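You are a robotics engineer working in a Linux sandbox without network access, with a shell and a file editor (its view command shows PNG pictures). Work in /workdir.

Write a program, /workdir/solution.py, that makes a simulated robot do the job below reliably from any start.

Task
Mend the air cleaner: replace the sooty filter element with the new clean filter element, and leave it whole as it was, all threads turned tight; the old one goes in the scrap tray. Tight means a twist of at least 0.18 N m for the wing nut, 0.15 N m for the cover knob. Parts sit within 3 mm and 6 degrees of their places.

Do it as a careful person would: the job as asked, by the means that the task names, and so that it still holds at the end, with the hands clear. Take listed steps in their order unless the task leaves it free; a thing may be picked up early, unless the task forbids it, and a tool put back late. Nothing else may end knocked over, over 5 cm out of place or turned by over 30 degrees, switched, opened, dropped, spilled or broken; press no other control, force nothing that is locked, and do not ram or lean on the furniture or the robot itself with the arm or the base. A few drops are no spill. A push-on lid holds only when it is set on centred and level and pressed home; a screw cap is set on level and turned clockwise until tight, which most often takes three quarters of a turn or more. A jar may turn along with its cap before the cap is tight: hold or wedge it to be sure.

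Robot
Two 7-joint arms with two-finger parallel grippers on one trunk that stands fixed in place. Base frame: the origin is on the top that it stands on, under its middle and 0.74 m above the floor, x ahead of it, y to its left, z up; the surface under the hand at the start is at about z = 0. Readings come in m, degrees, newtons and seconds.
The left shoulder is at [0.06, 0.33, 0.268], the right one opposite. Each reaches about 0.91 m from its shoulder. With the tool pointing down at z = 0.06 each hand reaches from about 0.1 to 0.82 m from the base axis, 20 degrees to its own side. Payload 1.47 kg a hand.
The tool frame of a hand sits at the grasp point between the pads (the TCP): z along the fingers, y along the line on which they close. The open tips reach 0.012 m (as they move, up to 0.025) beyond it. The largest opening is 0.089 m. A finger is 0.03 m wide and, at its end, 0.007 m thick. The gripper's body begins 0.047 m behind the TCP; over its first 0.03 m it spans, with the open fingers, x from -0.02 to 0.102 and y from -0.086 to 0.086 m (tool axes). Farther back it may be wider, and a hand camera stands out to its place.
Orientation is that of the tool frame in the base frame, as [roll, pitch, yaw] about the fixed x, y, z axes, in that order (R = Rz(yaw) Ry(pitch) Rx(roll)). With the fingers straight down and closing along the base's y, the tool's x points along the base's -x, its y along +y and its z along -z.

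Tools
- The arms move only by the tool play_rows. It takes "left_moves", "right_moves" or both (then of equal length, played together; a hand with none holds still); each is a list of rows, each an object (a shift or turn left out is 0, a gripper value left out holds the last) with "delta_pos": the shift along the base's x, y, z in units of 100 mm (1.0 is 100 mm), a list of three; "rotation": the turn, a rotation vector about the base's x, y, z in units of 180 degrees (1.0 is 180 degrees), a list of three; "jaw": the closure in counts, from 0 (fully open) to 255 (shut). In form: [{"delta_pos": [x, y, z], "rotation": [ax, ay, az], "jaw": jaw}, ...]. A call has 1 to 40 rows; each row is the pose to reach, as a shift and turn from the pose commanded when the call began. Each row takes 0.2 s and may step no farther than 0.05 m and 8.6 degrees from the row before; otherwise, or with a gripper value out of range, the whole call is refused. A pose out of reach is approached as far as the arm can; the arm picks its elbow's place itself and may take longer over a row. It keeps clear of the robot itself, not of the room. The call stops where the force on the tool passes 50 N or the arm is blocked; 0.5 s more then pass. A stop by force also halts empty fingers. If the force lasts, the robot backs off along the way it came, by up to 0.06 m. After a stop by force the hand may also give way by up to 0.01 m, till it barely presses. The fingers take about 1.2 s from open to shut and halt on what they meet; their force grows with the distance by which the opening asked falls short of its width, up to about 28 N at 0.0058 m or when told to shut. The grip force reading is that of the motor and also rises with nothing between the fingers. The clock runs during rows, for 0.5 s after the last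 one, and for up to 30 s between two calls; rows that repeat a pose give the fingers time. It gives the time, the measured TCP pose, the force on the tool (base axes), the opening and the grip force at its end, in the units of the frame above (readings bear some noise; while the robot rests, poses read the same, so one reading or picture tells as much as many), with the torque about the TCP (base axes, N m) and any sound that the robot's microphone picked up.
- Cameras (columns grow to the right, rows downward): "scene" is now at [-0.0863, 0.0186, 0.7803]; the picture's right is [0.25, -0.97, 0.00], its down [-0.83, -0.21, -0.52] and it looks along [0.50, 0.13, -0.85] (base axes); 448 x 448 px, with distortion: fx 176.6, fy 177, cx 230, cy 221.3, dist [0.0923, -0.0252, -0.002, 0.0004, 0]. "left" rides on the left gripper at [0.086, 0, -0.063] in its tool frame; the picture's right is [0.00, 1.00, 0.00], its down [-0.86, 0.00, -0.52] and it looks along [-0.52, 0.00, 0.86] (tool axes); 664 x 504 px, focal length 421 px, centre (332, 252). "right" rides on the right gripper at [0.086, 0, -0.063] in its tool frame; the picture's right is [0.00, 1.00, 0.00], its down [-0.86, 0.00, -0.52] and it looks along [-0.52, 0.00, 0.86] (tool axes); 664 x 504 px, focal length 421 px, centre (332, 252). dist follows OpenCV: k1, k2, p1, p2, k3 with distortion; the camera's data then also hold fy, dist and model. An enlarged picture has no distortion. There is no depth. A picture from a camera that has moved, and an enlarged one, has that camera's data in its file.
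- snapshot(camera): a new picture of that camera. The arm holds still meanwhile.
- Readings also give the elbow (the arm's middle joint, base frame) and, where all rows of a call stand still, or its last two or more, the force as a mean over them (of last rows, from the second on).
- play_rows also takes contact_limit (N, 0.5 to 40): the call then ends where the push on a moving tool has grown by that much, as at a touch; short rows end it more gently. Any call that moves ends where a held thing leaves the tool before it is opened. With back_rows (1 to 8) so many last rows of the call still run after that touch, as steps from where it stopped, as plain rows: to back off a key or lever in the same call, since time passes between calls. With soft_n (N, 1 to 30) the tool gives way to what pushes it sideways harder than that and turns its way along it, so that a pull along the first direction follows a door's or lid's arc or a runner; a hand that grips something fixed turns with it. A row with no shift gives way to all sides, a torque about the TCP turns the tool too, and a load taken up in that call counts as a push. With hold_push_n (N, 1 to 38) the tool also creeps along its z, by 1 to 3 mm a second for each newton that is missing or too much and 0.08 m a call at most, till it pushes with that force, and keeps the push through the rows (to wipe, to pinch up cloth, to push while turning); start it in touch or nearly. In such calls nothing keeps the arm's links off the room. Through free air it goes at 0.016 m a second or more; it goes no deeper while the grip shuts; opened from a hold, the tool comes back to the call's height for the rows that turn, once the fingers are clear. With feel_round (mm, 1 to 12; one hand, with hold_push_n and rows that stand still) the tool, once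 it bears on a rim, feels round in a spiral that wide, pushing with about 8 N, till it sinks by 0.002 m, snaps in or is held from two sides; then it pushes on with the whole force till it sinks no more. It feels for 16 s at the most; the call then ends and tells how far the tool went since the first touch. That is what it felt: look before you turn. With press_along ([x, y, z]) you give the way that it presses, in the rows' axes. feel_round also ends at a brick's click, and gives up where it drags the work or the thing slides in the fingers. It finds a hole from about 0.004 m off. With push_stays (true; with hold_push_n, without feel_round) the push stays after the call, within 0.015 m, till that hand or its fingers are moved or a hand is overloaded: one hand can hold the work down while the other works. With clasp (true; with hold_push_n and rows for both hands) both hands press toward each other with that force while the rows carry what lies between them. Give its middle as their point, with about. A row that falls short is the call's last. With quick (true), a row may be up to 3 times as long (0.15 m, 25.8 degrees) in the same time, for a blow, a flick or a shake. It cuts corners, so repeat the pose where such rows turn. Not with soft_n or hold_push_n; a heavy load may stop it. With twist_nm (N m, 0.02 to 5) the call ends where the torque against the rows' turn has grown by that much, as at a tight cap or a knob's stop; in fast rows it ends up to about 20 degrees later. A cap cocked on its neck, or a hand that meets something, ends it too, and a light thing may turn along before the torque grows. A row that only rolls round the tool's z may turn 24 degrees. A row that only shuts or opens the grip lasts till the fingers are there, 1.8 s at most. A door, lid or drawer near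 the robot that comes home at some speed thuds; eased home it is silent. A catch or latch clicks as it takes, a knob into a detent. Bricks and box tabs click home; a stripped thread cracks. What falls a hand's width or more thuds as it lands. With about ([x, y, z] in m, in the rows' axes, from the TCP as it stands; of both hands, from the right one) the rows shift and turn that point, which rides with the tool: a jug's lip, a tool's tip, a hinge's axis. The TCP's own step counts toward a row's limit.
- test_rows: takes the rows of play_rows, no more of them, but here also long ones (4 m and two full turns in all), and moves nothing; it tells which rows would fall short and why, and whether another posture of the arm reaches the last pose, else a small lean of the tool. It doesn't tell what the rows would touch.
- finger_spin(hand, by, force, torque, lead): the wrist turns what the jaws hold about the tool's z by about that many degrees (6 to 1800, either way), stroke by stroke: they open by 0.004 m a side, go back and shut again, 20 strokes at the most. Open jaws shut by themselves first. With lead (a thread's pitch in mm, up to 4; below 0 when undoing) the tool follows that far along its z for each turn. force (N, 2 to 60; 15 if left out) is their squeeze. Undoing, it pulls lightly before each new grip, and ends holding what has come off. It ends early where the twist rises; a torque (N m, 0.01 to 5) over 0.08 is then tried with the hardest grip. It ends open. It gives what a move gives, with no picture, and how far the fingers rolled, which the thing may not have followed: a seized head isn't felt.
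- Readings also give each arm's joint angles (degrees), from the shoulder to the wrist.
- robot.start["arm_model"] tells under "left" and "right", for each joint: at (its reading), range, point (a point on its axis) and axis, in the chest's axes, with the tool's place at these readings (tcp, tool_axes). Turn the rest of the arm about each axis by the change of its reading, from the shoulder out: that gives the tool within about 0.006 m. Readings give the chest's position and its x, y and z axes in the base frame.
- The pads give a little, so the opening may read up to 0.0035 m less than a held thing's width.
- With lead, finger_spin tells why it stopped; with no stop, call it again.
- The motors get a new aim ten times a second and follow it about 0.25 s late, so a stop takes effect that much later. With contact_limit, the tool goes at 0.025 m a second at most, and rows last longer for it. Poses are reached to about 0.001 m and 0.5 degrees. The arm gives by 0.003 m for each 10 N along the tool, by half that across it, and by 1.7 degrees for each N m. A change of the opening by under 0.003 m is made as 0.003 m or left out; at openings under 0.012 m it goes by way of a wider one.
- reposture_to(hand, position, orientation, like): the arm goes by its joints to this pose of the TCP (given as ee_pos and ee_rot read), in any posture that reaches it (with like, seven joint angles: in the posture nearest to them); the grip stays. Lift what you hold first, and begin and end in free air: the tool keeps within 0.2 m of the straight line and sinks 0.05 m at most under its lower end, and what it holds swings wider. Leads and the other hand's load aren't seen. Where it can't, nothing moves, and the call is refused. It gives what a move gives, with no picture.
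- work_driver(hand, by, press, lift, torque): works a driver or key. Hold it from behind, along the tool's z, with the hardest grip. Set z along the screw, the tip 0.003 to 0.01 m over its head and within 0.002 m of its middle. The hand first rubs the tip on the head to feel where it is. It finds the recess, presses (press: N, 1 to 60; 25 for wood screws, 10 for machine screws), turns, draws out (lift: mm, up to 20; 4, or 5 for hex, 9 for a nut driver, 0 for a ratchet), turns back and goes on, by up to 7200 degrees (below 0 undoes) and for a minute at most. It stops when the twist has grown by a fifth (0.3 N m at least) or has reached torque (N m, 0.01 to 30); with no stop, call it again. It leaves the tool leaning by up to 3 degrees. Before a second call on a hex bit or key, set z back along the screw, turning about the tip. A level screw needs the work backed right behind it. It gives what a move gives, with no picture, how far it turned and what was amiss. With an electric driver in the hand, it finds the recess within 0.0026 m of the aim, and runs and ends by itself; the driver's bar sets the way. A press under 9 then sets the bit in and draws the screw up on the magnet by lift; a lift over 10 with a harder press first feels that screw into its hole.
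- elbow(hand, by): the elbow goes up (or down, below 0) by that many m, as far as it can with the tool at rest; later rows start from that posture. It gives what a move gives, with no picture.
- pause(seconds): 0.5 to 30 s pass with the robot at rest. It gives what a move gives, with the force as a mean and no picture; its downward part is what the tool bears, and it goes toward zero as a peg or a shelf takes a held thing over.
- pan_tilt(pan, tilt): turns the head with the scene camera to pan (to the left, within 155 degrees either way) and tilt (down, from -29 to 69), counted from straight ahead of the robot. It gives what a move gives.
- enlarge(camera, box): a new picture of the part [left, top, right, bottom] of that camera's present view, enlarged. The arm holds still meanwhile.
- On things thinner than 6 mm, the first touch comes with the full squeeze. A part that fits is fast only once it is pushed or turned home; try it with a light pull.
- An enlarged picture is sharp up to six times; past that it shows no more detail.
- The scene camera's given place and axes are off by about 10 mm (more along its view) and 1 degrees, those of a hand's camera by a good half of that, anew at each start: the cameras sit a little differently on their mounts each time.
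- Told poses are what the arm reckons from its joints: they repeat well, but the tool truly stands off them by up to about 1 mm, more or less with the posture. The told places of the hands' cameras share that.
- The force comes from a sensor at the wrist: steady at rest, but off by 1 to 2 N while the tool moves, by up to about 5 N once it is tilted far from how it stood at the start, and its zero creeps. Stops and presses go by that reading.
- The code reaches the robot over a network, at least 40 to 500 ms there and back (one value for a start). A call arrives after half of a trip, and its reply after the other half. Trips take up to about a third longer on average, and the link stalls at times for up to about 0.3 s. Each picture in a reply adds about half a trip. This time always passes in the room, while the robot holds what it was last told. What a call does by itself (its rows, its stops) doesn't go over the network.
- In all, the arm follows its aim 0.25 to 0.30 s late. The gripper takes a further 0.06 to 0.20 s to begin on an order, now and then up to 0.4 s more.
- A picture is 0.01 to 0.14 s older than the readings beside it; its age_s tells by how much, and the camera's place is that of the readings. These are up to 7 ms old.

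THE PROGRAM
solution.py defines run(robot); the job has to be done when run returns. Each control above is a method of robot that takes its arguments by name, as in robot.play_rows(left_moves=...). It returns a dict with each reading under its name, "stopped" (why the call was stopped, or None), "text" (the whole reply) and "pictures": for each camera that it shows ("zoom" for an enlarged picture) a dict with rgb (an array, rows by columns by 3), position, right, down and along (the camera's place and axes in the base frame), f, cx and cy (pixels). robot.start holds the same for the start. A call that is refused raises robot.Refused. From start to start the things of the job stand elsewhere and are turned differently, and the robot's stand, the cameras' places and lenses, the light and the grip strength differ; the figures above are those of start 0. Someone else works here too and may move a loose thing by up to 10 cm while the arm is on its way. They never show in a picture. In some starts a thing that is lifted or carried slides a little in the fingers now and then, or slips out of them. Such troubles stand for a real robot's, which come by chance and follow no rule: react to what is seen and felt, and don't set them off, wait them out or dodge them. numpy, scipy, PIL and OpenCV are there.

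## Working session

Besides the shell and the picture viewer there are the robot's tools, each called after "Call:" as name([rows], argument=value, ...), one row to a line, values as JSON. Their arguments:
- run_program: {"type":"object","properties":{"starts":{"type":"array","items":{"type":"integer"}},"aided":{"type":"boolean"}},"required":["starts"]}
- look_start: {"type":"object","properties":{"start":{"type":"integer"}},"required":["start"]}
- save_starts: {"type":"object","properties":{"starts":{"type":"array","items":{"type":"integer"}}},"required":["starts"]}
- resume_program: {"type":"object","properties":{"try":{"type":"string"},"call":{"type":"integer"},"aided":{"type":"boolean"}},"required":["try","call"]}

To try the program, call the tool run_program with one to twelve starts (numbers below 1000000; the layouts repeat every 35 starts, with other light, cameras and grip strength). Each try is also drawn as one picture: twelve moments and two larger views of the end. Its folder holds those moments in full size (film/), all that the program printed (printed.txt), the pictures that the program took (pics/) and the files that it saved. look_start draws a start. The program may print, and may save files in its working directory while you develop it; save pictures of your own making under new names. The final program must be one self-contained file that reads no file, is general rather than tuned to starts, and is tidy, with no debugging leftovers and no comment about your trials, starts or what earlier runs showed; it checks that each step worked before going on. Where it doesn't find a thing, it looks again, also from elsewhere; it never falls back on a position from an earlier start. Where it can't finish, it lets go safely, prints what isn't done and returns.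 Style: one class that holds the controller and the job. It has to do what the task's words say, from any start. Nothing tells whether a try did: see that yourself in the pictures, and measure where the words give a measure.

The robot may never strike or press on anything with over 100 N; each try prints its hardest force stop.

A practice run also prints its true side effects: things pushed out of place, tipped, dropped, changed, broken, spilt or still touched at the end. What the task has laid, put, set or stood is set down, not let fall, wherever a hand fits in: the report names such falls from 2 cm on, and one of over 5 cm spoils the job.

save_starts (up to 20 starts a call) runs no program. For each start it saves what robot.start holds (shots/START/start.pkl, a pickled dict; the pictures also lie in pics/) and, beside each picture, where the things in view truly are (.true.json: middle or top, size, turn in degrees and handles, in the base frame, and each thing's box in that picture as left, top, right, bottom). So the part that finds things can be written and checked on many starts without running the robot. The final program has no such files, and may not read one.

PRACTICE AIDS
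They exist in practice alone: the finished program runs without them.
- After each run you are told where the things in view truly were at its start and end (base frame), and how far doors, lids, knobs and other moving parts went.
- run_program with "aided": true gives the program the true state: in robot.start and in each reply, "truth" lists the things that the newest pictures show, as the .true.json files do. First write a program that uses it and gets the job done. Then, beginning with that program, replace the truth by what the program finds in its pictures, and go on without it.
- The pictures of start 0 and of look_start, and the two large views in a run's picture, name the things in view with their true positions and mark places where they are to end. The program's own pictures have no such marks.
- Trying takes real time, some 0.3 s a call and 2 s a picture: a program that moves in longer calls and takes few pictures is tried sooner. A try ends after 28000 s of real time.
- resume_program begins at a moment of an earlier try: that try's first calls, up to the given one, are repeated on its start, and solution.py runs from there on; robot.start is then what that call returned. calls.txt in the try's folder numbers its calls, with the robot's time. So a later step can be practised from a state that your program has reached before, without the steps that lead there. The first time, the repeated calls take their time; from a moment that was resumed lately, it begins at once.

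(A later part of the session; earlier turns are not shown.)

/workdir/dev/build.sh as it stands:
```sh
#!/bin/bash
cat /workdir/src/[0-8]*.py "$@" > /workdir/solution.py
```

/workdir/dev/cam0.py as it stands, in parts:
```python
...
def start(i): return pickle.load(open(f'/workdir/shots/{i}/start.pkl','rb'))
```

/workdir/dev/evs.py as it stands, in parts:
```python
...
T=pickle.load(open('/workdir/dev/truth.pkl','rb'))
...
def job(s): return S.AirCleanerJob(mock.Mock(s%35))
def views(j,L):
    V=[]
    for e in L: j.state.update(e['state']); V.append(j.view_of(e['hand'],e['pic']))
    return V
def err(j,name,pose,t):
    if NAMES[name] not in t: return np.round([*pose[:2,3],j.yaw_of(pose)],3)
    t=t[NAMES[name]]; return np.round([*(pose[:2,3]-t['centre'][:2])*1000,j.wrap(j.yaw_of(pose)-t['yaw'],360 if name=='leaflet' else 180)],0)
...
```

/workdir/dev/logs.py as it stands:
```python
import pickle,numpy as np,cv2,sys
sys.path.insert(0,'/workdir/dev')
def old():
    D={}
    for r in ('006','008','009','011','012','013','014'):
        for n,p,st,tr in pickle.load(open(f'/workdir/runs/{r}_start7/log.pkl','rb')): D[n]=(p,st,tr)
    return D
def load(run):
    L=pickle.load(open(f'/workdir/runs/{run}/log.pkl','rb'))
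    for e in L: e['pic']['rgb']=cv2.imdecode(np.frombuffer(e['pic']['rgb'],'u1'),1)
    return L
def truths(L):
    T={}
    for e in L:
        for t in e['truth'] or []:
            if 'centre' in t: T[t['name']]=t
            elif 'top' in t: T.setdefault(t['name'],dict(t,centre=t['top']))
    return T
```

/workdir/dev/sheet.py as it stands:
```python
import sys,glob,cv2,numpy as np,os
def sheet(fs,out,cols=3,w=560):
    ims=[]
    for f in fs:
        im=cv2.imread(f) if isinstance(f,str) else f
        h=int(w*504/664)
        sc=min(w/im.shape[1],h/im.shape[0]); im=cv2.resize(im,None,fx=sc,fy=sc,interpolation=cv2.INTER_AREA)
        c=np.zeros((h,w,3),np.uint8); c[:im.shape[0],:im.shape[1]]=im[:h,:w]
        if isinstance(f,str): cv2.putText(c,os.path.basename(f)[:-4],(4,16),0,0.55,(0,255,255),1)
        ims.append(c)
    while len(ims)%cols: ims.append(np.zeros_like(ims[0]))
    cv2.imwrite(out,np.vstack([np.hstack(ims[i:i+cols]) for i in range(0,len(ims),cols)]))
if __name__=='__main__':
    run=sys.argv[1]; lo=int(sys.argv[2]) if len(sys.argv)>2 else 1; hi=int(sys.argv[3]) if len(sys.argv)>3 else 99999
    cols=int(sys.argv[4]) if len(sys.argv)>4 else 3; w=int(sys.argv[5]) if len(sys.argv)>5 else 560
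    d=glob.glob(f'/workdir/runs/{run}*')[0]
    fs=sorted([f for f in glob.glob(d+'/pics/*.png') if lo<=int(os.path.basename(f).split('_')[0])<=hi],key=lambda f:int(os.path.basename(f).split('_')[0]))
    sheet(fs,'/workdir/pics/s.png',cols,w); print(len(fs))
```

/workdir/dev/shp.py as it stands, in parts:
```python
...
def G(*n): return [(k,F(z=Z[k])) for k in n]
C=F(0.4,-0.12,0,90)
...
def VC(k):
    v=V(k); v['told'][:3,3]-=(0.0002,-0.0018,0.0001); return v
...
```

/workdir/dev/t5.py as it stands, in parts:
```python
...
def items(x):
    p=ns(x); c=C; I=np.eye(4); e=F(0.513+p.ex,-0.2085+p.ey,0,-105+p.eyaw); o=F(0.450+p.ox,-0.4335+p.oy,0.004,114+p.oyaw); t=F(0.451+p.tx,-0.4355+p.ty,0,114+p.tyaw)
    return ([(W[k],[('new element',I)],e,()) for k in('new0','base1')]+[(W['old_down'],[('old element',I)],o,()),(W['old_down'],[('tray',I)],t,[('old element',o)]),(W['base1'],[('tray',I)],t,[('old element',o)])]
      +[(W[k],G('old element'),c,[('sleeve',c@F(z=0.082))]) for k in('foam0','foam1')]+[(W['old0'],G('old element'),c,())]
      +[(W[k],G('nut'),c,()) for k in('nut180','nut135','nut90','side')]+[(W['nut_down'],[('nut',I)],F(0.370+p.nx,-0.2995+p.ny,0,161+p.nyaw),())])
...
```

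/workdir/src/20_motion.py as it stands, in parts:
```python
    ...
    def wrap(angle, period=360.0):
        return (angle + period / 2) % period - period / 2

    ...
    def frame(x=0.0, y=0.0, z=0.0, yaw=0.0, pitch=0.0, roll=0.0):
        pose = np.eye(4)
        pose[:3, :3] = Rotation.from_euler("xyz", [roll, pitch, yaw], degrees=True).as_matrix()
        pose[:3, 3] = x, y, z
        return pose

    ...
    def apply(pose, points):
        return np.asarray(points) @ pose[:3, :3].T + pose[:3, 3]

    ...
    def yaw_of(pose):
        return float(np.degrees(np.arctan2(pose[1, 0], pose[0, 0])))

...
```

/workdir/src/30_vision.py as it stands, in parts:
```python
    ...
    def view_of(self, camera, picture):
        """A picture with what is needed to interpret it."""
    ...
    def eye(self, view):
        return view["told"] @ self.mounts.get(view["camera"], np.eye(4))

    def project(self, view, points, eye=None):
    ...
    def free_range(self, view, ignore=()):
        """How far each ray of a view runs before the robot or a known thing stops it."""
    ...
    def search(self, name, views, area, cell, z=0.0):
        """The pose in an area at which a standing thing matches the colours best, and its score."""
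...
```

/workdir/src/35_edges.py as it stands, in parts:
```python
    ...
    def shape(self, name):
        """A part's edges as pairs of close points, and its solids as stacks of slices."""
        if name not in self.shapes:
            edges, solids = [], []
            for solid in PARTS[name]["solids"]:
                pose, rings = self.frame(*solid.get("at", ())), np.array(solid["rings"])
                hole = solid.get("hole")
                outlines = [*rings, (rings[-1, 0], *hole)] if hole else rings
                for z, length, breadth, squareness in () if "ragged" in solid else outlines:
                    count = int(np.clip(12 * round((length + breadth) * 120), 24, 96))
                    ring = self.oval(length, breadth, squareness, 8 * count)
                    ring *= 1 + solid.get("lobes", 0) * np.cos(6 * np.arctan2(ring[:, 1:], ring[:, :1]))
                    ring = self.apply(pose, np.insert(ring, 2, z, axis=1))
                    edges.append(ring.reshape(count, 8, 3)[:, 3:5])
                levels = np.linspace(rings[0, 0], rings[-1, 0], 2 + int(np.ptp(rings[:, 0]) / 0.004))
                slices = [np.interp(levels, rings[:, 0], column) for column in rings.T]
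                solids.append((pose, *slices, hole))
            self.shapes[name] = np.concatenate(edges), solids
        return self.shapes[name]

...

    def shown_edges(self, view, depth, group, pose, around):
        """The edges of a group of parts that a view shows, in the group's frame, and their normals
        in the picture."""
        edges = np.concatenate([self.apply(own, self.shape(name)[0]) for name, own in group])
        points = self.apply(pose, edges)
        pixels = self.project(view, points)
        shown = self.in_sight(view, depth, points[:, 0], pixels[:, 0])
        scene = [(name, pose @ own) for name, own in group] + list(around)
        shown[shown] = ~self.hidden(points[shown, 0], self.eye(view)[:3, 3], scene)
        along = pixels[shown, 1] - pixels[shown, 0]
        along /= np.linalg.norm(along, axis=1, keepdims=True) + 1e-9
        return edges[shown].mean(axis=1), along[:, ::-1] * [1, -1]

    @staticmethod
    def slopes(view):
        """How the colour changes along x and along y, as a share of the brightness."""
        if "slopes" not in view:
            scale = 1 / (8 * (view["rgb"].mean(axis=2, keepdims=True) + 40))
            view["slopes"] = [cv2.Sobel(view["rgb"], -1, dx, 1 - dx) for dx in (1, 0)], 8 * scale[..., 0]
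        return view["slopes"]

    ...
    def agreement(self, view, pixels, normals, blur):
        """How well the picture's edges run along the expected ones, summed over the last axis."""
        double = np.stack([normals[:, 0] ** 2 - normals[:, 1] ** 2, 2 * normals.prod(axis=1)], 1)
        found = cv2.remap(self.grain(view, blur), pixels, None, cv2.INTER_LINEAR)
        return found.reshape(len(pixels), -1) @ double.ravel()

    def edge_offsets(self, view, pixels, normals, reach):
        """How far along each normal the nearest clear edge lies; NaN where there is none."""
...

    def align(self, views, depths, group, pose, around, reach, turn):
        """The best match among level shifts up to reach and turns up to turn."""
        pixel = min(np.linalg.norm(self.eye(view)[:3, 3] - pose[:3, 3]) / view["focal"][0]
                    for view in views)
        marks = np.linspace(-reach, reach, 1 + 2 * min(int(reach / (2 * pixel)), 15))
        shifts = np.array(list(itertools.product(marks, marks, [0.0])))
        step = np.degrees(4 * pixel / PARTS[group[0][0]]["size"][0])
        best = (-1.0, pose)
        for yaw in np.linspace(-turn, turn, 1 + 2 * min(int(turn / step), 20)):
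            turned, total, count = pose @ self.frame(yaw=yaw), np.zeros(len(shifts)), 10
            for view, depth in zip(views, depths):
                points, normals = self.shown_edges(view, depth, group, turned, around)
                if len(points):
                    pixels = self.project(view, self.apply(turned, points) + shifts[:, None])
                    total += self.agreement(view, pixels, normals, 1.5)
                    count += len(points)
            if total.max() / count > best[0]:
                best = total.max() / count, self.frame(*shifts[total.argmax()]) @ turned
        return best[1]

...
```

```bash
cd /workdir && cut -c1-330 runs/014_start7/out.txt | sed 's/joint angles: \[[^]]*\]//' | head -90
```

```text
    time: 540.2 | ee_pos: [0.4005, -0.1201, 0.2056] | ee_rot: [-179.7, -0.3, -179.8] | wrist_force: [0.3, 1.1, -0.6] | ft_torque: [-0.17, 0.03, 0.0] | width: 0.016 | grip_force: 27.6 |  | stopped: None
    time: 542.9 | ee_pos: [0.401, -0.1202, 0.1722] | ee_rot: [-179.7, -0.3, -179.8] | wrist_force: [0.4, 0.9, 0.8] | ft_torque: [-0.16, 0.04, -0.01] | width: 0.016 | grip_force: 27.9 |  | stopped in row 11 (right hand): the force on the tool changed by as much as was
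{'name': 'wing nut', 'centre': [0.4, -0.12, 0.153], 'size': [0.04, 0.017, 0.02], 'yaw': -180.0, 'tilt': 0, 'foot_top_z': [0.143, 0.163]}
    time: 543.8 | ee_pos: [0.401, -0.1202, 0.1722] | ee_rot: [-179.8, -0.1, -179.8] | wrist_force: [3.0, 2.9, -0.8] | ft_torque: [-0.16, 0.06, 0.0] | width: 0.016 | grip_force: 28.0 |  | stopped: None
    time: 546.2 | ee_pos: [0.4008, -0.1203, 0.172] | ee_rot: [-179.7, -0.4, -0.4] | wrist_force: [2.7, 2.4, 2.5] | ft_torque: [-0.12, 0.02, 0.03] | width: 0.016 | grip_force: 28.2 |  | stopped: None
    time: 547.0 | ee_pos: [0.4008, -0.1203, 0.172] | ee_rot: [-179.8, -0.3, -0.2] | wrist_force: [2.4, 1.9, -1.6] | ft_torque: [-0.04, 0.02, -0.02] | width: 0.016 | grip_force: 27.4 |  | stopped: None
{'name': 'wing nut', 'centre': [0.4, -0.12, 0.153], 'size': [0.04, 0.017, 0.02], 'yaw': 0.0, 'tilt': 0, 'foot_top_z': [0.143, 0.163]}
    time: 554.1 | ee_pos: [0.4013, -0.1203, 0.1708] | ee_rot: [-179.4, -0.4, -0.3] | wrist_force: [3.8, 0.3, -0.2] | ft_torque: [-0.21, 0.0, 0.02] | width: 0.016 | grip_force: 28.4 |  | stopped: None
    time: 555.0 | ee_pos: [0.4014, -0.1203, 0.1708] | ee_rot: [-179.6, -0.2, -0.4] | wrist_force: [6.6, 2.4, -5.1] | ft_torque: [-0.12, -0.1, -0.01] | width: 0.016 | grip_force: 28.5 |  | stopped: None
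{'name': 'wing nut', 'centre': [0.4, -0.12, 0.153], 'size': [0.04, 0.017, 0.02], 'yaw': -180.0, 'tilt': 0, 'foot_top_z': [0.143, 0.163]}
    time: 562.0 | ee_pos: [0.4014, -0.1204, 0.1704] | ee_rot: [-179.5, -0.3, -0.2] | wrist_force: [4.1, 0.1, 0.1] | ft_torque: [-0.18, 0.03, 0.03] | width: 0.016 | grip_force: 27.9 |  | stopped: None
    time: 562.8 | ee_pos: [0.4014, -0.1204, 0.1705] | ee_rot: [-179.5, -0.4, -0.2] | wrist_force: [6.0, 2.0, -4.7] | ft_torque: [-0.17, -0.03, 0.01] | width: 0.016 | grip_force: 27.6 |  | stopped: None
{'name': 'wing nut', 'centre': [0.4, -0.12, 0.152], 'size': [0.04, 0.017, 0.02], 'yaw': 0.0, 'tilt': 0, 'foot_top_z': [0.142, 0.162]}
    time: 569.9 | ee_pos: [0.4014, -0.1203, 0.1699] | ee_rot: [-179.6, -0.1, -0.5] | wrist_force: [3.8, 0.5, 0.1] | ft_torque: [-0.16, -0.04, 0.03] | width: 0.016 | grip_force: 28.1 |  | stopped: None
    time: 576.2 | ee_pos: [0.4019, -0.1202, 0.1693] | ee_rot: [-179.4, -0.3, -0.6] | wrist_force: [3.7, 0.8, -0.2] | ft_torque: [-0.23, 0.0, 0.03] | width: 0.016 | grip_force: 27.6 |  | stopped: None
    time: 583.0 | ee_pos: [0.402, -0.1202, 0.1697] | ee_rot: [-179.6, -0.3, -0.4] | wrist_force: [3.9, 0.6, 0.0] | ft_torque: [-0.13, 0.0, 0.0] | width: 0.016 | grip_force: 27.6 |  | stopped: None
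    time: 589.1 | ee_pos: [0.402, -0.1203, 0.1688] | ee_rot: [-179.4, -0.1, -0.5] | wrist_force: [3.8, 0.6, 0.3] | ft_torque: [-0.12, 0.03, 0.03] | width: 0.016 | grip_force: 27.9 |  | stopped: None
    time: 595.5 | ee_pos: [0.4016, -0.1204, 0.1682] | ee_rot: [-179.5, -0.2, -0.6] | wrist_force: [4.5, -0.1, -0.4] | ft_torque: [-0.09, 0.07, 0.0] | width: 0.016 | grip_force: 27.3 |  | stopped: None
    time: 601.7 | ee_pos: [0.4021, -0.1202, 0.1682] | ee_rot: [-179.5, -0.1, -0.5] | wrist_force: [4.1, -0.6, -0.1] | ft_torque: [-0.14, -0.04, 0.03] | width: 0.016 | grip_force: 28.6 |  | stopped: None
    time: 608.8 | ee_pos: [0.4019, -0.1205, 0.1678] | ee_rot: [-179.6, -0.2, -0.4] | wrist_force: [3.8, -0.2, 0.4] | ft_torque: [-0.18, 0.04, 0.02] | width: 0.016 | grip_force: 27.8 |  | stopped: None
    time: 615.1 | ee_pos: [0.4018, -0.1203, 0.1668] | ee_rot: [-179.5, -0.2, -0.6] | wrist_force: [2.9, -0.2, 0.2] | ft_torque: [-0.15, -0.03, 0.03] | width: 0.016 | grip_force: 27.6 |  | stopped: None
    time: 621.3 | ee_pos: [0.4019, -0.1203, 0.1668] | ee_rot: [-179.6, -0.1, -0.2] | wrist_force: [3.7, 0.0, 0.5] | ft_torque: [-0.19, 0.03, 0.08] | width: 0.016 | grip_force: 28.2 |  | stopped: None
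    time: 626.5 | ee_pos: [0.4007, -0.1199, 0.1669] | ee_rot: [-179.8, -0.3, 170.7] | wrist_force: [0.3, 0.0, 1.3] | ft_torque: [-0.2, 0.09, -0.07] | width: 0.0156 | grip_force: 28.4 |  | stopped in row 3 (right hand): the torque grew by the amount asked; the command
STOP 12 {'name': 'wing nut', 'centre': [0.4, -0.12, 0.149], 'size': [0.04, 0.017, 0.02], 'yaw': -180.0, 'tilt': 0, 'foot_top_z': [0.139, 0.159]}
166.8 0.0156 [-0.19, 0.09, 0.03] None
163.0 0.0152 [-0.23, 0.07, -0.03] None
159.1 0.0152 [-0.22, 0.04, 0.08] None
154.9 0.0152 [-0.25, 0.06, 0.1] None
151.2 0.0152 [-0.2, 0.19, 0.11] None
146.9 0.0152 [-0.3, 0.1, 0.1] None
143.2 0.0152 [-0.12, 0.15, 0.16] None
139.0 0.0152 [-0.13, 0.11, 0.15] None
END 12 {'name': 'wing nut', 'centre': [0.4, -0.12, 0.149], 'size': [0.04, 0.017, 0.02], 'yaw': 159.0, 'tilt': 0, 'foot_top_z': [0.139, 0.159]}
    time: 644.0 | ee_pos: [0.3608, 0.0596, 0.0924] | ee_rot: [179.7, 0.0, 179.8] | wrist_force: [0.3, 0.9, 0.7] | mean force: [0.83, 1.31, 0.33] | ft_torque: [-0.26, 0.12, 0.0] | width: 0.0532 | grip_force: 27.9 |  | stopped: None
    time: 648.6 | ee_pos: [0.4004, -0.1195, 0.1904] | ee_rot: [-179.8, 0.0, 179.9] | wrist_force: [0.5, 1.1, -0.6] | ft_torque: [-0.17, 0.06, 0.0] | width: 0.0532 | grip_force: 27.3 |  | stopped: None
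    time: 651.2 | ee_pos: [0.4, -0.1192, 0.1709] | ee_rot: [180.0, 0.3, -180.0] | wrist_force: [0.3, 1.0, 0.6] | ft_torque: [-0.15, 0.1, 0.02] | width: 0.0532 | grip_force: 27.7 |  | stopped in row 9 (right hand): the force on the tool changed by as much as was asked
    time: 658.2 | ee_pos: [0.42, -0.2802, 0.0287] | ee_rot: [-179.9, -0.1, 175.8] | wrist_force: [0.7, 0.9, 0.5] | mean force: [0.69, 1.01, 0.29] | ft_torque: [-0.16, 0.1, 0.01] | width: 0.0308 | grip_force: 28.0 |  | stopped: None
    time: 662.4 | ee_pos: [0.3997, -0.1203, 0.2078] | ee_rot: [180.0, 0.0, -179.9] | wrist_force: [0.5, 0.9, 0.2] | ft_torque: [-0.14, 0.06, 0.0] | width: 0.0308 | grip_force: 27.7 |  | stopped: None
CHECK 662.4
    time: 664.1 | ee_pos: [0.4, -0.1202, 0.2008] | ee_rot: [180.0, 0.0, -179.9] | wrist_force: [1.3, 1.1, 0.3] | ft_torque: [-0.18, 0.09, 0.01] | width: 0.0308 | grip_force: 27.9 |  | stopped in row 6 (right hand): the force on the tool changed by as much as was aske
{'name': 'cover knob', 'centre': [0.4, -0.12, 0.181], 'size': [0.034, 0.031, 0.018], 'yaw': 120.0, 'tilt': 0, 'foot_top_z': [0.172, 0.19]}
    time: 665.0 | ee_pos: [0.4, -0.1201, 0.2008] | ee_rot: [180.0, 0.0, -179.9] | wrist_force: [1.2, 0.9, 0.0] | ft_torque: [-0.16, 0.14, 0.03] | width: 0.0308 | grip_force: 27.7 |  | stopped: None
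    time: 667.2 | ee_pos: [0.4014, -0.12, 0.2002] | ee_rot: [-179.9, -0.4, -0.5] | wrist_force: [6.2, 0.6, 1.2] | ft_torque: [-0.12, 0.0, 0.02] | width: 0.0308 | grip_force: 28.3 |  | stopped: None
    time: 668.0 | ee_pos: [0.4014, -0.1201, 0.2002] | ee_rot: [-179.8, -0.3, -0.5] | wrist_force: [7.5, 2.4, -2.9] | ft_torque: [-0.03, -0.08, 0.01] | width: 0.0308 | grip_force: 28.1 |  | stopped: None
{'name': 'cover knob', 'centre': [0.4, -0.12, 0.18], 'size': [0.034, 0.031, 0.018], 'yaw': -61.0, 'tilt': 0, 'foot_top_z': [0.171, 0.189]}
    time: 675.1 | ee_pos: [0.4018, -0.1201, 0.199] | ee_rot: [179.9, -0.4, -0.3] | wrist_force: [6.3, 1.1, -0.2] | ft_torque: [-0.22, 0.07, 0.01] | width: 0.0304 | grip_force: 28.0 |  | stopped: None
    time: 675.9 | ee_pos: [0.4017, -0.1201, 0.199] | ee_rot: [179.8, -0.4, -0.3] | wrist_force: [7.0, 3.3, -3.7] | ft_torque: [-0.18, -0.07, 0.01] | width: 0.0304 | grip_force: 28.1 |  | stopped: None
{'name': 'cover knob', 'centre': [0.4, -0.12, 0.18], 'size': [0.034, 0.031, 0.018], 'yaw': 119.0, 'tilt': 0, 'foot_top_z': [0.171, 0.189]}
    time: 683.0 | ee_pos: [0.402, -0.12, 0.1987] | ee_rot: [179.9, -0.4, -0.6] | wrist_force: [5.7, 0.4, 0.0] | ft_torque: [-0.16, 0.04, 0.02] | width: 0.0304 | grip_force: 27.9 |  | stopped: None
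    time: 683.8 | ee_pos: [0.402, -0.12, 0.1987] | ee_rot: [179.9, -0.5, -0.6] | wrist_force: [8.0, 3.4, -4.3] | ft_torque: [-0.15, -0.03, 0.01] | width: 0.0304 | grip_force: 27.4 |  | stopped: None
{'name': 'cover knob', 'centre': [0.4, -0.12, 0.18], 'size': [0.034, 0.031, 0.018], 'yaw': -62.0, 'tilt': 0, 'foot_top_z': [0.171, 0.189]}
    time: 690.9 | ee_pos: [0.402, -0.1201, 0.1984] | ee_rot: [-179.9, -0.3, -0.4] | wrist_force: [5.7, 1.9, -0.3] | ft_torque: [-0.18, -0.1, 0.02] | width: 0.0304 | grip_force: 28.1 |  | stopped: None
    time: 697.7 | ee_pos: [0.4019, -0.1201, 0.1985] | ee_rot: [-179.8, -0.3, -0.5] | wrist_force: [5.3, 1.4, -0.1] | ft_torque: [-0.06, -0.1, 0.0] | width: 0.0304 | grip_force: 28.0 |  | stopped: None
    time: 703.9 | ee_pos: [0.4022, -0.1199, 0.1978] | ee_rot: [-179.9, -0.3, -0.3] | wrist_force: [6.2, 1.7, -0.5] | ft_torque: [-0.16, -0.09, 0.01] | width: 0.0304 | grip_force: 27.6 |  | stopped: None
    time: 710.1 | ee_pos: [0.4018, -0.1202, 0.1976] | ee_rot: [-180.0, -0.4, -0.3] | wrist_force: [6.0, 2.3, -0.3] | ft_torque: [-0.22, 0.06, 0.01] | width: 0.0304 | grip_force: 28.3 |  | stopped: None
    time: 716.4 | ee_pos: [0.402, -0.1199, 0.197] | ee_rot: [-179.9, -0.3, -0.4] | wrist_force: [4.9, 2.3, -0.3] | ft_torque: [-0.07, -0.13, 0.02] | width: 0.0308 | grip_force: 27.5 |  | stopped: None
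    time: 723.0 | ee_pos: [0.4022, -0.1201, 0.1968] | ee_rot: [179.9, -0.3, -0.5] | wrist_force: [6.1, 3.7, -0.3] | ft_torque: [-0.25, -0.09, 0.02] | width: 0.0308 | grip_force: 27.8 |  | stopped: None
    time: 729.2 | ee_pos: [0.4021, -0.1202, 0.1961] | ee_rot: [180.0, -0.3, -0.4] | wrist_force: [5.7, 1.8, -0.1] | ft_torque: [-0.07, -0.11, 0.02] | width: 0.0308 | grip_force: 28.3 |  | stopped: None
    time: 735.2 | ee_pos: [0.4023, -0.12, 0.1957] | ee_rot: [180.0, -0.4, -0.7] | wrist_force: [6.1, 2.4, 0.0] | ft_torque: [-0.19, -0.1, 0.02] | width: 0.0308 | grip_force: 27.8 |  | stopped: None
    time: 741.8 | ee_pos: [0.4019, -0.1202, 0.1953] | ee_rot: [180.0, -0.2, -0.3] | wrist_force: [6.2, 2.3, -0.2] | ft_torque: [-0.14, -0.13, 0.07] | width: 0.0308 | grip_force: 28.0 |  | stopped: None
    time: 746.8 | ee_pos: [0.4001, -0.12, 0.1956] | ee_rot: [179.8, 0.0, 170.7] | wrist_force: [-0.4, 1.2, 0.6] | ft_torque: [-0.07, 0.07, -0.09] | width: 0.0308 | grip_force: 28.0 |  | stopped in row 3 (right hand): the torque grew by the amount asked; the commanded p
STOP 12 {'name': 'cover knob', 'centre': [0.4, -0.12, 0.176], 'size': [0.034, 0.031, 0.018], 'yaw': 106.0, 'tilt': 0, 'foot_top_z': [0.167, 0.185]}
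167.1 0.0308 [-0.26, 0.02, 0.08] None
163.0 0.0308 [-0.36, 0.03, 0.19] None
159.1 0.0308 [-0.31, 0.15, 0.23] None
155.3 0.0304 [0.06, 0.16, 0.15] None
151.4 0.0304 [-0.35, 0.06, 0.28] None
147.4 0.0304 [-0.22, 0.14, 0.35] None
END 12 {'name': 'cover knob', 'centre': [0.4, -0.12, 0.176], 'size': [0.034, 0.031, 0.018], 'yaw': 84.0, 'tilt': 0, 'foot_top_z': [0.167, 0.185]}
  T clean filter element [0.399, -0.12, 0.102] [0.1, 0.052, 0.048] -90.0 0 [0.078, 0.126] {}
  T foam sleeve [0.4, -0.121, 0.103] [0.104, 0.056, 0.041] 90.0 0 [0.082, 0.123] {}
  T filter plate [0.399, -0.121, 0.132] [0.1, 0.052, 0.013] 89.0 0 [0.126, 0.139] {}
  T filter cover [0.4, -0.119, 0.123] [0.12, 0.072, 0.089] 90.0 0 [0.078, 0.167] {}
  T wing nut [0.4, -0.12, 0.149] [0.04, 0.017, 0.02] 159.0 0 [0.139, 0.159] {}
  T cover knob [0.4, -0.12, 0.176] [0.034, 0.031, 0.018] 84.0 0 [0.167, 0.185] {}
  T sooty filter element [0.449, -0.433, 0.028] [0.1, 0.052, 0.048] 114.0 0 [0.004, 0.052] {}
  T air cleaner leaflet [0.202, -0.032, 0.133] [0.42, 0.193, 0.265] 78.0 0 [0.0, 0.265] {}
  T scrap tray [0.45, -0.435, 0.013] [0.16, 0.12, 0.026] 114.0 0 [0.0, 0.026] {}
```

```bash
cd /workdir && cat > src/05_parts.py <<'E'

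# What the things look like, each in a frame under its middle with x along its length.
#   size:    length, breadth and height
#   boxes:   rounded boxes that the arms keep clear of, where the size alone is too coarse
#   solids:  bodies lofted through level oval rings (height, half length, half breadth,
#            squareness); some have a hole, six lobes, ragged edges or a pose of their own
#   colours: ovals on which a colour is expected: colour, height, half length, half breadth,
#            squareness and optionally a shift along y
# and how the loose ones are handled.
#   seat:    height of its foot on the cleaner
#   grip:    height of the grasp point over its foot
#   span:    its breadth between the jaws
#   yaws:    the turns of the hand, against the part's own, with which it can be taken
#   period:  the turn after which it looks the same
ELEMENT = {
    "size": (0.1, 0.052, 0.048),
    "solids": ({"rings": ((0, 0.0497, 0.0262, 2.7), (0.002, 0.0497, 0.0262, 2.7))},
               {"rings": ((0.005, 0.042, 0.018, 2.7), (0.04, 0.042, 0.018, 2.7)), "ragged": True},
               {"rings": ((0.0439, 0.0437, 0.0202, 2.7), (0.0486, 0.0424, 0.0187, 2.7)),
                "hole": (0.0299, 0.0109, 2.7)}),
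    "colours": (("dark", 0.047, 0.04, 0.016, 2.7), ("dark", 0.004, 0.045, 0.021, 2.7),
                ("around", 0.0, 0.06, 0.036, 2.7), ("around", 0.047, 0.054, 0.03, 2.7)),
    "seat": 0.078, "grip": 0.056, "span": 0.04, "yaws": (0, 180), "period": 180}
WING = ((-0.0018, 0.0078, 0.0046, 3), (0.0018, 0.0078, 0.0046, 3))
PARTS = {
    "cleaner": {
        "size": (0.17, 0.11, 0.187),
        "boxes": (((0, 0, 0.003), (0.085, 0.055, 0.003), 0.0, 0),
                  ((0, 0, 0.07), (0.04, 0.015, 0.048), 0.025, 0),
                  ((0, 0, 0.15), (0, 0, 0.012), 0.027, 0)),
        "solids": ({"rings": ((0.0055, 0.0847, 0.0548, 60),)},
                   *({"rings": ((0.0092, 0.0042, 0.0042, 2),), "at": (x, y)}
                     for x in (0.0727, -0.0727) for y in (0.0428, -0.0428)),
                   {"rings": ((0.0764, 0.0639, 0.04, 2.7),)},
                   {"rings": ((0.0846, 0.0639, 0.04, 2.7),), "hole": (0.062, 0.0381, 2.7)},
                   {"rings": ((0.078, 0.0289, 0.0104, 2.7), (0.0847, 0.0265, 0.0082, 2.7))}),
        "colours": (("red", 0.09, 0.052, 0.028, 2.7), ("red", 0.125, 0.052, 0.028, 2.7),
                    ("red", 0.16, 0.022, 0.022, 2), ("base", 0.005, 0.077, 0.048, 9),
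                    ("around", 0.0, 0.098, 0.068, 9)),
        "seat": 0.0, "period": 180},
    "leaflet": {
        "size": (0.42, 0.193, 0.265),
        "boxes": (((0, -0.025, 0.132), (0.21, 0.001, 0.15), 0.008, -28),
                  ((0, 0, 0), (0.21, 0.097, 0.003), 0.005, 0),
                  ((0, 0.02, 0.07), (0.13, 0.05, 0.07), 0.005, 0)),
        "solids": ({"rings": ((0, 0.21, 0.15, 60),), "at": (0, -0.025, 0.1325, 0, 0, 62)},),
        "colours": (("paper", 0.002, 0.195, 0.085, 9), ("paper", 0.09, 0.195, 0.001, 9, -0.048),
                    ("paper", 0.18, 0.195, 0.001, 9, 0.0), ("paper", 0.25, 0.195, 0.001, 9, 0.038),
                    ("around", 0.0, 0.235, 0.12, 9)),
        "period": 360},
    "tray": {
        "size": (0.16, 0.12, 0.026),
        "solids": ({"rings": ((0.002, 0.08, 0.06, 60), (0.026, 0.08, 0.06, 60))},),
        "colours": (("pale", 0.004, 0.06, 0.04, 9), ("pale", 0.02, 0.068, 0.048, 9),
                    ("pale", 0.01, 0.03, 0.02, 2), ("around", 0.0, 0.093, 0.073, 9),
                    ("around", 0.026, 0.093, 0.073, 9)),
        "period": 180},
    "new element": ELEMENT,
    "old element": ELEMENT,
    "sleeve": {
        "size": (0.104, 0.056, 0.041),
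        "solids": ({"rings": ((0, 0.052, 0.028, 2.7), (0.041, 0.052, 0.028, 2.7)),
                    "hole": (0.0446, 0.0207, 2.7)},),
        "colours": (("green", 0.04, 0.048, 0.024, 2.7), ("green", 0.01, 0.048, 0.024, 2.7),
                    ("around", 0.0, 0.064, 0.04, 2.7), ("around", 0.04, 0.062, 0.038, 2.7)),
        "seat": 0.082, "grip": 0.049, "span": 0.056, "yaws": (0, 180), "period": 180},
    "plate": {
        "size": (0.1, 0.052, 0.013),
        "solids": ({"rings": ((0.0037, 0.05, 0.026, 2.7),)},
                   {"rings": ((0.0037, 0.012, 0.012, 2), (0.013, 0.012, 0.012, 2))}),
        "colours": (("pale", 0.004, 0.044, 0.021, 2.7), ("dark", 0.01, 0.008, 0.008, 2),
                    ("around", 0.0, 0.06, 0.036, 2.7)),
        "seat": 0.126, "grip": 0.0305, "span": 0.024, "yaws": range(0, 360, 45), "period": 180},
    "nut": {
        "size": (0.04, 0.017, 0.02),
        "solids": ({"rings": ((0, 0.0083, 0.0083, 2), (0.0122, 0.007, 0.007, 2)),
                    "hole": (0.0042, 0.0042, 2)},
                   {"rings": WING, "at": (0.0132, 0, 0.0118, 0, -50, 90)},
                   {"rings": WING, "at": (-0.0132, 0, 0.0118, 180, -50, 90)}),
        "colours": (("steel", 0.012, 0.0056, 0.0056, 2), ("steel", 0.014, 0.016, 0.0005, 2),
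                    ("around", 0.0, 0.028, 0.02, 2)),
        "seat": 0.139, "grip": 0.028, "span": 0.016, "yaws": (0, 180), "period": 180},
    "cover": {
        "size": (0.12, 0.072, 0.089),
        "solids": ({"rings": ((0, 0.0596, 0.0357, 2.7), (0.0532, 0.0596, 0.0357, 2.7),
                              (0.0663, 0.0271, 0.0271, 2), (0.086, 0.0262, 0.0262, 2),
                              (0.089, 0.0246, 0.0246, 2))},),
        "colours": (("red", 0.012, 0.052, 0.028, 2.7), ("red", 0.047, 0.052, 0.028, 2.7),
                    ("red", 0.082, 0.022, 0.022, 2), ("around", 0.0, 0.072, 0.048, 2.7)),
        "seat": 0.078, "grip": 0.092, "span": 0.053, "yaws": range(0, 360, 45), "period": 180},
    "knob": {
        "size": (0.034, 0.031, 0.02),
        "solids": ({"rings": ((0.0077, 0.016, 0.016, 2), (0.0179, 0.016, 0.016, 2),
                              (0.0201, 0.0141, 0.0141, 2)), "lobes": 0.065},),
        "colours": (("dark", 0.018, 0.012, 0.012, 2), ("dark", 0.01, 0.012, 0.012, 2),
                    ("around", 0.014, 0.025, 0.025, 2)),
        "seat": 0.167, "grip": 0.0275, "span": 0.0305, "yaws": range(0, 360, 60), "period": 60},
}
# Stations of the left hand from which the table is surveyed; the right hand's mirror them.
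REST = (0.24, 0.62, 0.46, 25)
OUTLOOKS = ((0.52, 0.14, 0.48, 10), (0.17, 0.0, 0.48, 90))
WORK_AREA = (-0.5, -0.8, 0.8, 0.8)
E
python - <<'E'
s=open('/workdir/src/35_edges.py').read()
a=s.index('    def align(')
s=s[:a]+'''    def align(self, views, depths, group, pose, around, reach):
        """The best match on a grid of shifts along x, y and z and turns about z and y."""
        pixel = min(np.linalg.norm(self.eye(view)[:3, 3] - pose[:3, 3]) / view["focal"][0]
                    for view in views)
        turn = np.degrees(2 * pixel / PARTS[group[0][0]]["size"][0])
        reach, best = np.array(reach[:5], float), (-1.0, pose)
        for blur in (2.5, 1.2):
            steps = 1.3 * blur * np.array([pixel, pixel, 1.7 * pixel, 1.3 * turn, 2 * turn])
            counts = np.minimum(np.ceil(reach / steps), 16).astype(int)
            marks = [np.linspace(-far, far, 2 * count + 1) for far, count in zip(reach, counts)]
            shifts = np.array(list(itertools.product(*marks[:3]))) @ pose[:3, :3].T
            pose, best = best[1], (-1.0, best[1])
            for yaw, pitch in itertools.product(*marks[3:]):
                turned = pose @ self.frame(yaw=yaw, pitch=pitch)
                total, count = np.zeros(len(shifts)), 10
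                for view, depth in zip(views, depths):
                    points, normals = self.shown_edges(view, depth, group, turned, around, 120)
                    if len(points):
                        pixels = self.project(view, self.apply(turned, points) + shifts[:, None])
                        total += self.agreement(view, pixels, normals, blur)
                        count += len(points)
                if total.max() / count > best[0]:
                    best = total.max() / count, self.frame(*shifts[total.argmax()]) @ turned
            reach = reach / np.maximum(counts, 1)
        return best[1]

    def refine(self, views, depths, group, pose, around, spread):
        """Least squares on the edges: the pose, and the share of its edges that were found."""
        basis = np.diag(spread)[np.array(spread) > 0]
        numbers = np.zeros(len(basis))
        for reach in (4, 3, 2, 2):
            poses = [pose @ self.frame(*(numbers + step) @ basis)
                     for step in (0, *0.02 * np.eye(len(basis)))]
            rows, offsets = [np.zeros((0, len(basis)))], [np.zeros(0)]
            for view, depth in zip(views, depths):
                points, normals = self.shown_edges(view, depth, group, poses[0], around)
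                if len(points):
                    pixels = self.project(view, np.array([self.apply(p, points) for p in poses]))
                    offsets.append(self.edge_offsets(view, pixels[0], normals, reach))
                    rows.append(np.sum((pixels[1:] - pixels[0]) * normals, axis=2).T / 0.02)
            rows, offsets = np.concatenate(rows), np.concatenate(offsets)
            found = np.isfinite(offsets)
            rows, offsets, step = rows[found], offsets[found], np.zeros(len(basis))
            for _ in range(4):
                errors = offsets - rows @ step
                weighted = rows.T * np.maximum(0, 1 - (errors / reach) ** 2) ** 2 / 4
                step = np.linalg.solve(weighted @ rows + np.eye(len(basis)),
                                       weighted @ offsets - numbers)
            numbers += step
        return pose @ self.frame(*numbers @ basis), np.sum(np.abs(errors) < 1) / (len(found) + 10)

    def measure(self, views, group, pose, reach, around=(), ignore=()):
        """Fit a rigid group of parts to the edges in some views. reach tells how far the given
        pose may be off along x, y and z and about z, y and x. Returns the pose and its merit."""
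        ignore = [*ignore, *(name for name, _ in (*group, *around))]
        depths = [self.free_range(view, ignore) for view in views]
        pose = self.align(views, depths, group, pose, around, reach)
        return self.refine(views, depths, group, pose, around, np.array(reach) / 2)
'''
s=s.replace('''    def shown_edges(self, view, depth, group, pose, around):
        """The edges of a group of parts that a view shows, in the group's frame, and their normals
        in the picture."""
''','''    def shown_edges(self, view, depth, group, pose, around, most=1000):
        """The edges of a group of parts that a view shows, in the group's frame, and their normals
        in the picture."""
''')
s=s.replace('''        points = self.apply(pose, edges)
        pixels = self.project(view, points)
''','''        edges = edges[::1 + len(edges) // (2 * most)]
        points = self.apply(pose, edges)
        pixels = self.project(view, points)
''')
s=s.replace("2 + int(np.ptp(rings[:, 0]) / 0.004))","1 + int(np.ceil(np.ptp(rings[:, 0]) / 0.004)))")
open('/workdir/src/35_edges.py','w').write(s)
E
dev/build.sh; cd dev; cat > t6.py <<'E'
from shp import *
j.mounts['right']=F(-0.0066,0.0047,-0.0093,-0.4997,0.7049,-0.0626); C=C@F(0.0002,0.0001)
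rng=np.random.default_rng(0); I=np.eye(4)
tests=[('b',G('cleaner','cover','knob'),C,(.015,.015,.012,6,1,1),()),
('new0',[('new element',I)],F(0.5133,-0.2084,0,-105.1),(.015,.015,0,20,0,0),()),
('knob_down',[('knob',I)],F(0.4204,-0.2808,0,116.4),(.012,.012,0,30,0,0),()),
('nut_down',[('nut',I)],F(0.3692,-0.300,0,162),(.01,.01,0,90,0,0),()),
('nut180',[('nut',I)],C@F(z=0.139),(.001,.001,0.002,90,0,0),[('plate',C@F(z=0.126))]),
('nut90',[('nut',I)],C@F(z=0.139),(.001,.001,0.002,90,0,0),[('plate',C@F(z=0.126))]),
('cover_down',[('cover',I)],F(0.3618,0.0598,0,89.8),(.015,.015,0,20,0,0),()),
('plate_down',[('plate',I)],F(0.5006,-0.0003,0,89.35),(.015,.015,0,20,0,0),()),
('foam_down',[('sleeve',I)],F(0.521,0.1287,0,90),(.015,.015,0,20,0,0),()),
('base1',[('tray',I)],F(0.4512,-0.4359,0,114),(.02,.02,0,20,0,0),()),
]
for k,g,p,reach,ar in tests:
    v=VC(k); out=[]; t=time.time()
    for i in range(5):
        q=p@F(*(rng.uniform(-.8,.8,6)*reach)); r,sh=j.measure([v],g,q,reach,ar); d=np.linalg.inv(p)@r
        out.append([*d[:3,3]*1000,j.wrap(j.yaw_of(d),S.PARTS[g[0][0]]['period']),sh])
    print(k,round((time.time()-t)/5,2)); print(np.round(out,2))
E
python t6.py
```

```text
b 0.54
[[ 0.09 -0.21 -0.01  0.03  0.88]
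 [ 0.09 -0.25  0.07  0.03  0.88]
 [ 0.12 -0.23  0.02  0.04  0.88]
 [ 0.1  -0.22  0.02  0.03  0.88]
 [ 0.13 -0.23  0.02  0.04  0.88]]
new0 0.2
[[-0.05 -0.1   0.   -0.08  0.9 ]
 [-0.05 -0.1   0.   -0.08  0.9 ]
 [-0.05 -0.1   0.   -0.09  0.9 ]
 [-0.05 -0.1   0.   -0.08  0.9 ]
 [-0.05 -0.1   0.   -0.08  0.9 ]]
knob_down 0.11
[[ 0.08  0.05  0.   -0.02  0.86]
 [ 0.08  0.05  0.   -0.03  0.86]
 [ 0.08  0.05  0.   -0.04  0.86]
 [ 0.08  0.05  0.   -0.03  0.86]
 [ 0.08  0.05  0.   -0.03  0.86]]
nut_down 0.2
[[0.02 0.01 0.   0.78 0.64]
 [0.02 0.01 0.   0.74 0.63]
 [0.02 0.03 0.   0.68 0.61]
 [0.02 0.01 0.   0.74 0.63]
 [0.02 0.03 0.   0.67 0.61]]
nut180 0.11
[[ 0.08 -0.95 -1.6   0.09  0.6 ]
 [ 0.05 -0.21 -0.3  -0.04  0.65]
 [ 0.14 -1.61 -2.78 -0.05  0.58]
 [ 0.16 -1.67 -2.9  -0.02  0.58]
 [ 0.12 -0.96 -1.61  0.03  0.59]]
nut90 0.11
[[-2.04  0.07 -3.92 -0.37  0.65]
 [-0.75  0.14 -1.48 -0.22  0.64]
 [-1.6   0.11 -3.02 -0.38  0.66]
 [-1.1   0.15 -2.12 -0.35  0.64]
 [-1.81  0.1  -3.38 -0.35  0.65]]
cover_down 0.14
[[ 0.01  0.08  0.   -0.01  0.86]
 [ 0.01  0.08  0.   -0.01  0.86]
 [ 0.01  0.08  0.   -0.01  0.86]
 [ 0.01  0.08  0.   -0.01  0.86]
 [ 0.01  0.08  0.   -0.01  0.86]]
plate_down 0.23
[[-0.01 -0.02  0.    0.02  0.94]
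 [-0.01 -0.02  0.    0.02  0.94]
 [-0.01 -0.02  0.    0.02  0.94]
 [-0.01 -0.02  0.    0.02  0.94]
 [-0.01 -0.02  0.    0.02  0.94]]
foam_down 0.17
[[-0.05  0.55  0.    0.16  0.95]
 [-0.05  0.55  0.    0.16  0.95]
 [-0.05  0.55  0.    0.16  0.95]
 [-0.05  0.55  0.    0.16  0.95]
 [-0.05  0.55  0.    0.16  0.95]]
base1 0.09
[[-0.61 -0.8   0.    0.25  0.68]
 [-0.7  -0.93  0.    0.42  0.71]
 [-0.64 -0.8   0.    0.24  0.71]
 [-0.63 -0.83  0.    0.28  0.72]
 [-0.58 -0.81  0.    0.26  0.68]]
```

```bash
cd /workdir && python - <<'E'
s=open('src/35_edges.py').read()
s=s.replace('''    def refine(self, views, depths, group, pose, around, spread):
        """Least squares on the edges: the pose, and the share of its edges that were found."""
        basis = np.diag(spread)[np.array(spread) > 0]
        numbers = np.zeros(len(basis))
''','''    def refine(self, views, depths, group, pose, around, spread, start):
        """Least squares on the edges: the pose, and the share of its edges that were found."""
        basis = np.diag(spread)[spread > 0]
        numbers = self.numbers_of(np.linalg.inv(pose) @ start)[spread > 0] / spread[spread > 0]
''')
s=s.replace('''        pose = self.align(views, depths, group, pose, around, reach)
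        return self.refine(views, depths, group, pose, around, np.array(reach) / 2)''','''        start = self.align(views, depths, group, pose, around, reach)
        return self.refine(views, depths, group, pose, around, np.array(reach) / 2, start)''')
open('src/35_edges.py','w').write(s)
s=open('src/20_motion.py').read()
s=s.replace('''    @staticmethod
    def apply(pose, points):''','''    @staticmethod
    def numbers_of(pose):
        """The x, y, z, yaw, pitch and roll of a pose."""
        return np.append(pose[:3, 3], Rotation.from_matrix(pose[:3, :3]).as_euler("ZYX", degrees=True))

    @staticmethod
    def apply(pose, points):''')
open('src/20_motion.py','w').write(s)
E
dev/build.sh; cd dev; cat > ev0.py <<'E'
from evs import *
T0=pickle.load(open('truth0.pkl','rb'))
for s in (map(int,sys.argv[1:]) if sys.argv[1:] else range(35)):
    j=job(s); t0=time.time(); V=[j.view_of(k,p) for k,p in j.robot.start['pictures'].items()]; out=[]; t=dict(T[s]); t.update({k:v for k,v in T0[s].items() if 'centre' in v})
    for name,cell in (('leaflet',0.01),('cleaner',0.006),('tray',0.006),('new element',0.005)):
        pose,sc=j.search(name,V,S.WORK_AREA,cell); j.things[name]=pose; out.append(f'{name[:4]} {sc:.2f} {err(j,name,pose,t)}')
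    print(s,*out,round(time.time()-t0,1))
E
python ev0.py
```

```text
0 leaf 0.53 [  16.   45. -176.] clea 0.14 [100.  40.   0.] tray 0.40 [ 249. -451.  -75.] new  0.35 [779. 442.  88.] 1.7
1 leaf 0.64 [ 1. 19. -1.] clea 0.42 [ -8. -46.   0.] tray 0.66 [11.  3. -9.] new  0.51 [-128. -544.  -57.] 1.7
2 leaf 0.54 [ 15.  32. 169.] clea 0.18 [28. 28.  6.] tray 0.38 [ 541. -439.  -80.] new  0.71 [21. 27. -4.] 1.7
3 leaf 0.53 [-43.  18. 148.] clea 0.16 [ -2. -50.  84.] tray 0.61 [13. -9.  1.] new  0.32 [-213. -576.  -28.] 1.7
4 leaf 0.47 [-0.42 -0.58 48.  ] clea 0.56 [-24. -14.  -0.] tray 0.41 [-21. -40.   1.] new  0.60 [-20.  -7.   0.] 1.6
5 leaf 0.53 [231.  73. -62.] clea 0.47 [28. 10.  3.] tray 0.72 [ 4. -3.  5.] new  0.60 [20.  5.  3.] 1.8
6 leaf 0.33 [ 0.45 -0.08 96.  ] clea 0.13 [ 54. -50.  -0.] tray 0.28 [ 446. -145.  -88.] new  0.37 [ 13.  -6. -59.] 1.8
7 leaf 0.60 [ 8. 12.  0.] clea 0.71 [ 6. -2.  6.] tray 0.82 [ 4.  7. -6.] new  0.51 [13. -2. -3.] 1.8
8 leaf 0.44 [ -0.24   0.36 132.  ] clea 0.56 [-6.  4. -0.] tray 0.73 [-3.  8. -5.] new  0.64 [-6.  6.  6.] 1.8
9 leaf 0.40 [ -0.12   0.25 138.  ] clea 0.30 [-10.  -6.  -6.] tray 0.66 [-5. -4. -2.] new  0.62 [-10.  -8.   1.] 1.9
10 leaf 0.60 [10. -7.  2.] clea 0.19 [-50.  20.  66.] tray 0.62 [  3. -34.   1.] new  0.60 [ -9. -27.   1.] 1.7
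11 leaf 0.57 [15. 26. -3.] clea 0.40 [ -2. -24.  12.] tray 0.50 [  2. -32.  -3.] new  0.35 [741. -75.  65.] 1.6
12 leaf 0.24 [ 0.56 -0.5  36.  ] clea 0.14 [ 156. -374.   -0.] tray 0.20 [ 328. -221.  -39.] new  0.31 [338. 639.  17.] 1.8
13 leaf 0.29 [  0.11  -0.19 -84.  ] clea 0.38 [-4. 18. -0.] tray 0.36 [-66.   7.  -2.] new  0.43 [-2.  8.  5.] 1.7
14 leaf 0.55 [ 22. -19. 179.] clea 0.31 [-33. -15. -33.] tray 0.81 [ 4.  5. -3.] new  0.44 [ -4. -16.  58.] 1.8
15 leaf 0.45 [-0.06 -0.22 24.  ] clea 0.34 [ 56.  66. -54.] tray 0.54 [33. 17.  0.] new  0.60 [33. 31.  0.] 1.8
16 leaf 0.61 [-10.  42. 152.] clea 0.26 [-14.  -8. -90.] tray 0.42 [ 289. -675.  -83.] new  0.34 [ 766. -336.  -43.] 1.8
17 leaf 0.30 [ 0.55 -0.01  0.  ] clea 0.14 [ 156. -116.   -0.] tray 0.33 [242. -52. -75.] new  0.25 [432. 691. -38.] 1.7
18 leaf 0.54 [-0.3  -0.29 30.  ] clea 0.30 [ 20.  18. -24.] tray 0.45 [-250.  619.   -5.] new  0.38 [393. 593.  64.] 1.7
19 leaf 0.58 [ -5. -24.   1.] clea 0.60 [-6. -2.  6.] tray 0.82 [-11.  -4.  -2.] new  0.55 [-1.  4.  1.] 1.7
20 leaf 0.36 [  0.11  -0.14 168.  ] clea 0.50 [  0. -20.  -0.] tray 0.47 [-408.  496.  -29.] new  0.53 [ -1. -24.  -8.] 1.7
21 leaf 0.51 [-0.24 -0.28 24.  ] clea 0.43 [-4.  6. -0.] tray 0.73 [-10.   6.  -1.] new  0.60 [-2.  4.  3.] 1.8
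22 leaf 0.55 [  -8.    2. -171.] clea 0.67 [-6. -2. 12.] tray 0.59 [-32. -25.  -4.] new  0.60 [-3.  4.  3.] 1.8
23 leaf 0.44 [  -0.21   -0.43 -120.  ] clea 0.56 [ 6.  0. -0.] tray 0.33 [  5. -16.   0.] new  0.65 [ 0. -5.  0.] 2.0
24 leaf 0.65 [20.  0.  3.] clea 0.45 [28.  4.  0.] tray 0.47 [22.  7. -1.] new  0.44 [-186.  -18.  -46.] 1.8
25 leaf 0.51 [-0.23 -0.46 54.  ] clea 0.48 [26.  0. -0.] tray 0.49 [28. -1. -8.] new  0.55 [20.  6. -3.] 1.7
26 leaf 0.35 [528. -56.   0.] clea 0.65 [-4.  6.  6.] tray 0.88 [-4.  1.  1.] new  0.69 [-3.  4.  4.] 1.8
27 leaf 0.60 [ -7. -27.  -2.] clea 0.63 [ -6. -10.  12.] tray 0.72 [-20.  -7.   0.] new  0.70 [-3. -6. -2.] 1.8
28 leaf 0.63 [ 3. 10.  2.] clea 0.44 [-14.  -2.  12.] tray 0.32 [322. 351. -19.] new  0.41 [-221.   17.  -46.] 1.7
29 leaf 0.51 [ -0.5    0.75 132.  ] clea 0.62 [-24.  34.   6.] tray 0.51 [-16.  28.   4.] new  0.59 [-8. 17.  1.] 1.7
30 leaf 0.46 [ -0.42   0.18 -48.  ] clea 0.47 [14.  6. -0.] tray 0.61 [ 6. 21. 12.] new  0.65 [13. -2. -3.] 1.8
31 leaf 0.68 [-1. -1. -1.] clea 0.42 [ -8. -24.   6.] tray 0.71 [  4. -35.  -5.] new  0.30 [794. -62. -35.] 1.8
32 leaf 0.47 [-0.26 -0.34 24.  ] clea 0.53 [  8. -36.  -0.] tray 0.61 [ 11. -52.   1.] new  0.53 [ 11. -37.   4.] 1.9
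33 leaf 0.50 [  6. -56. 178.] clea 0.82 [ 0.  2. -0.] tray 0.81 [ -6. -10.   3.] new  0.85 [ 2.  1. -2.] 1.8
34 leaf 0.68 [10. -7.  1.] clea 0.34 [-2.  8. 30.] tray 0.39 [ 511. -100.  -46.] new  0.58 [-3. -6. -1.] 1.8
```

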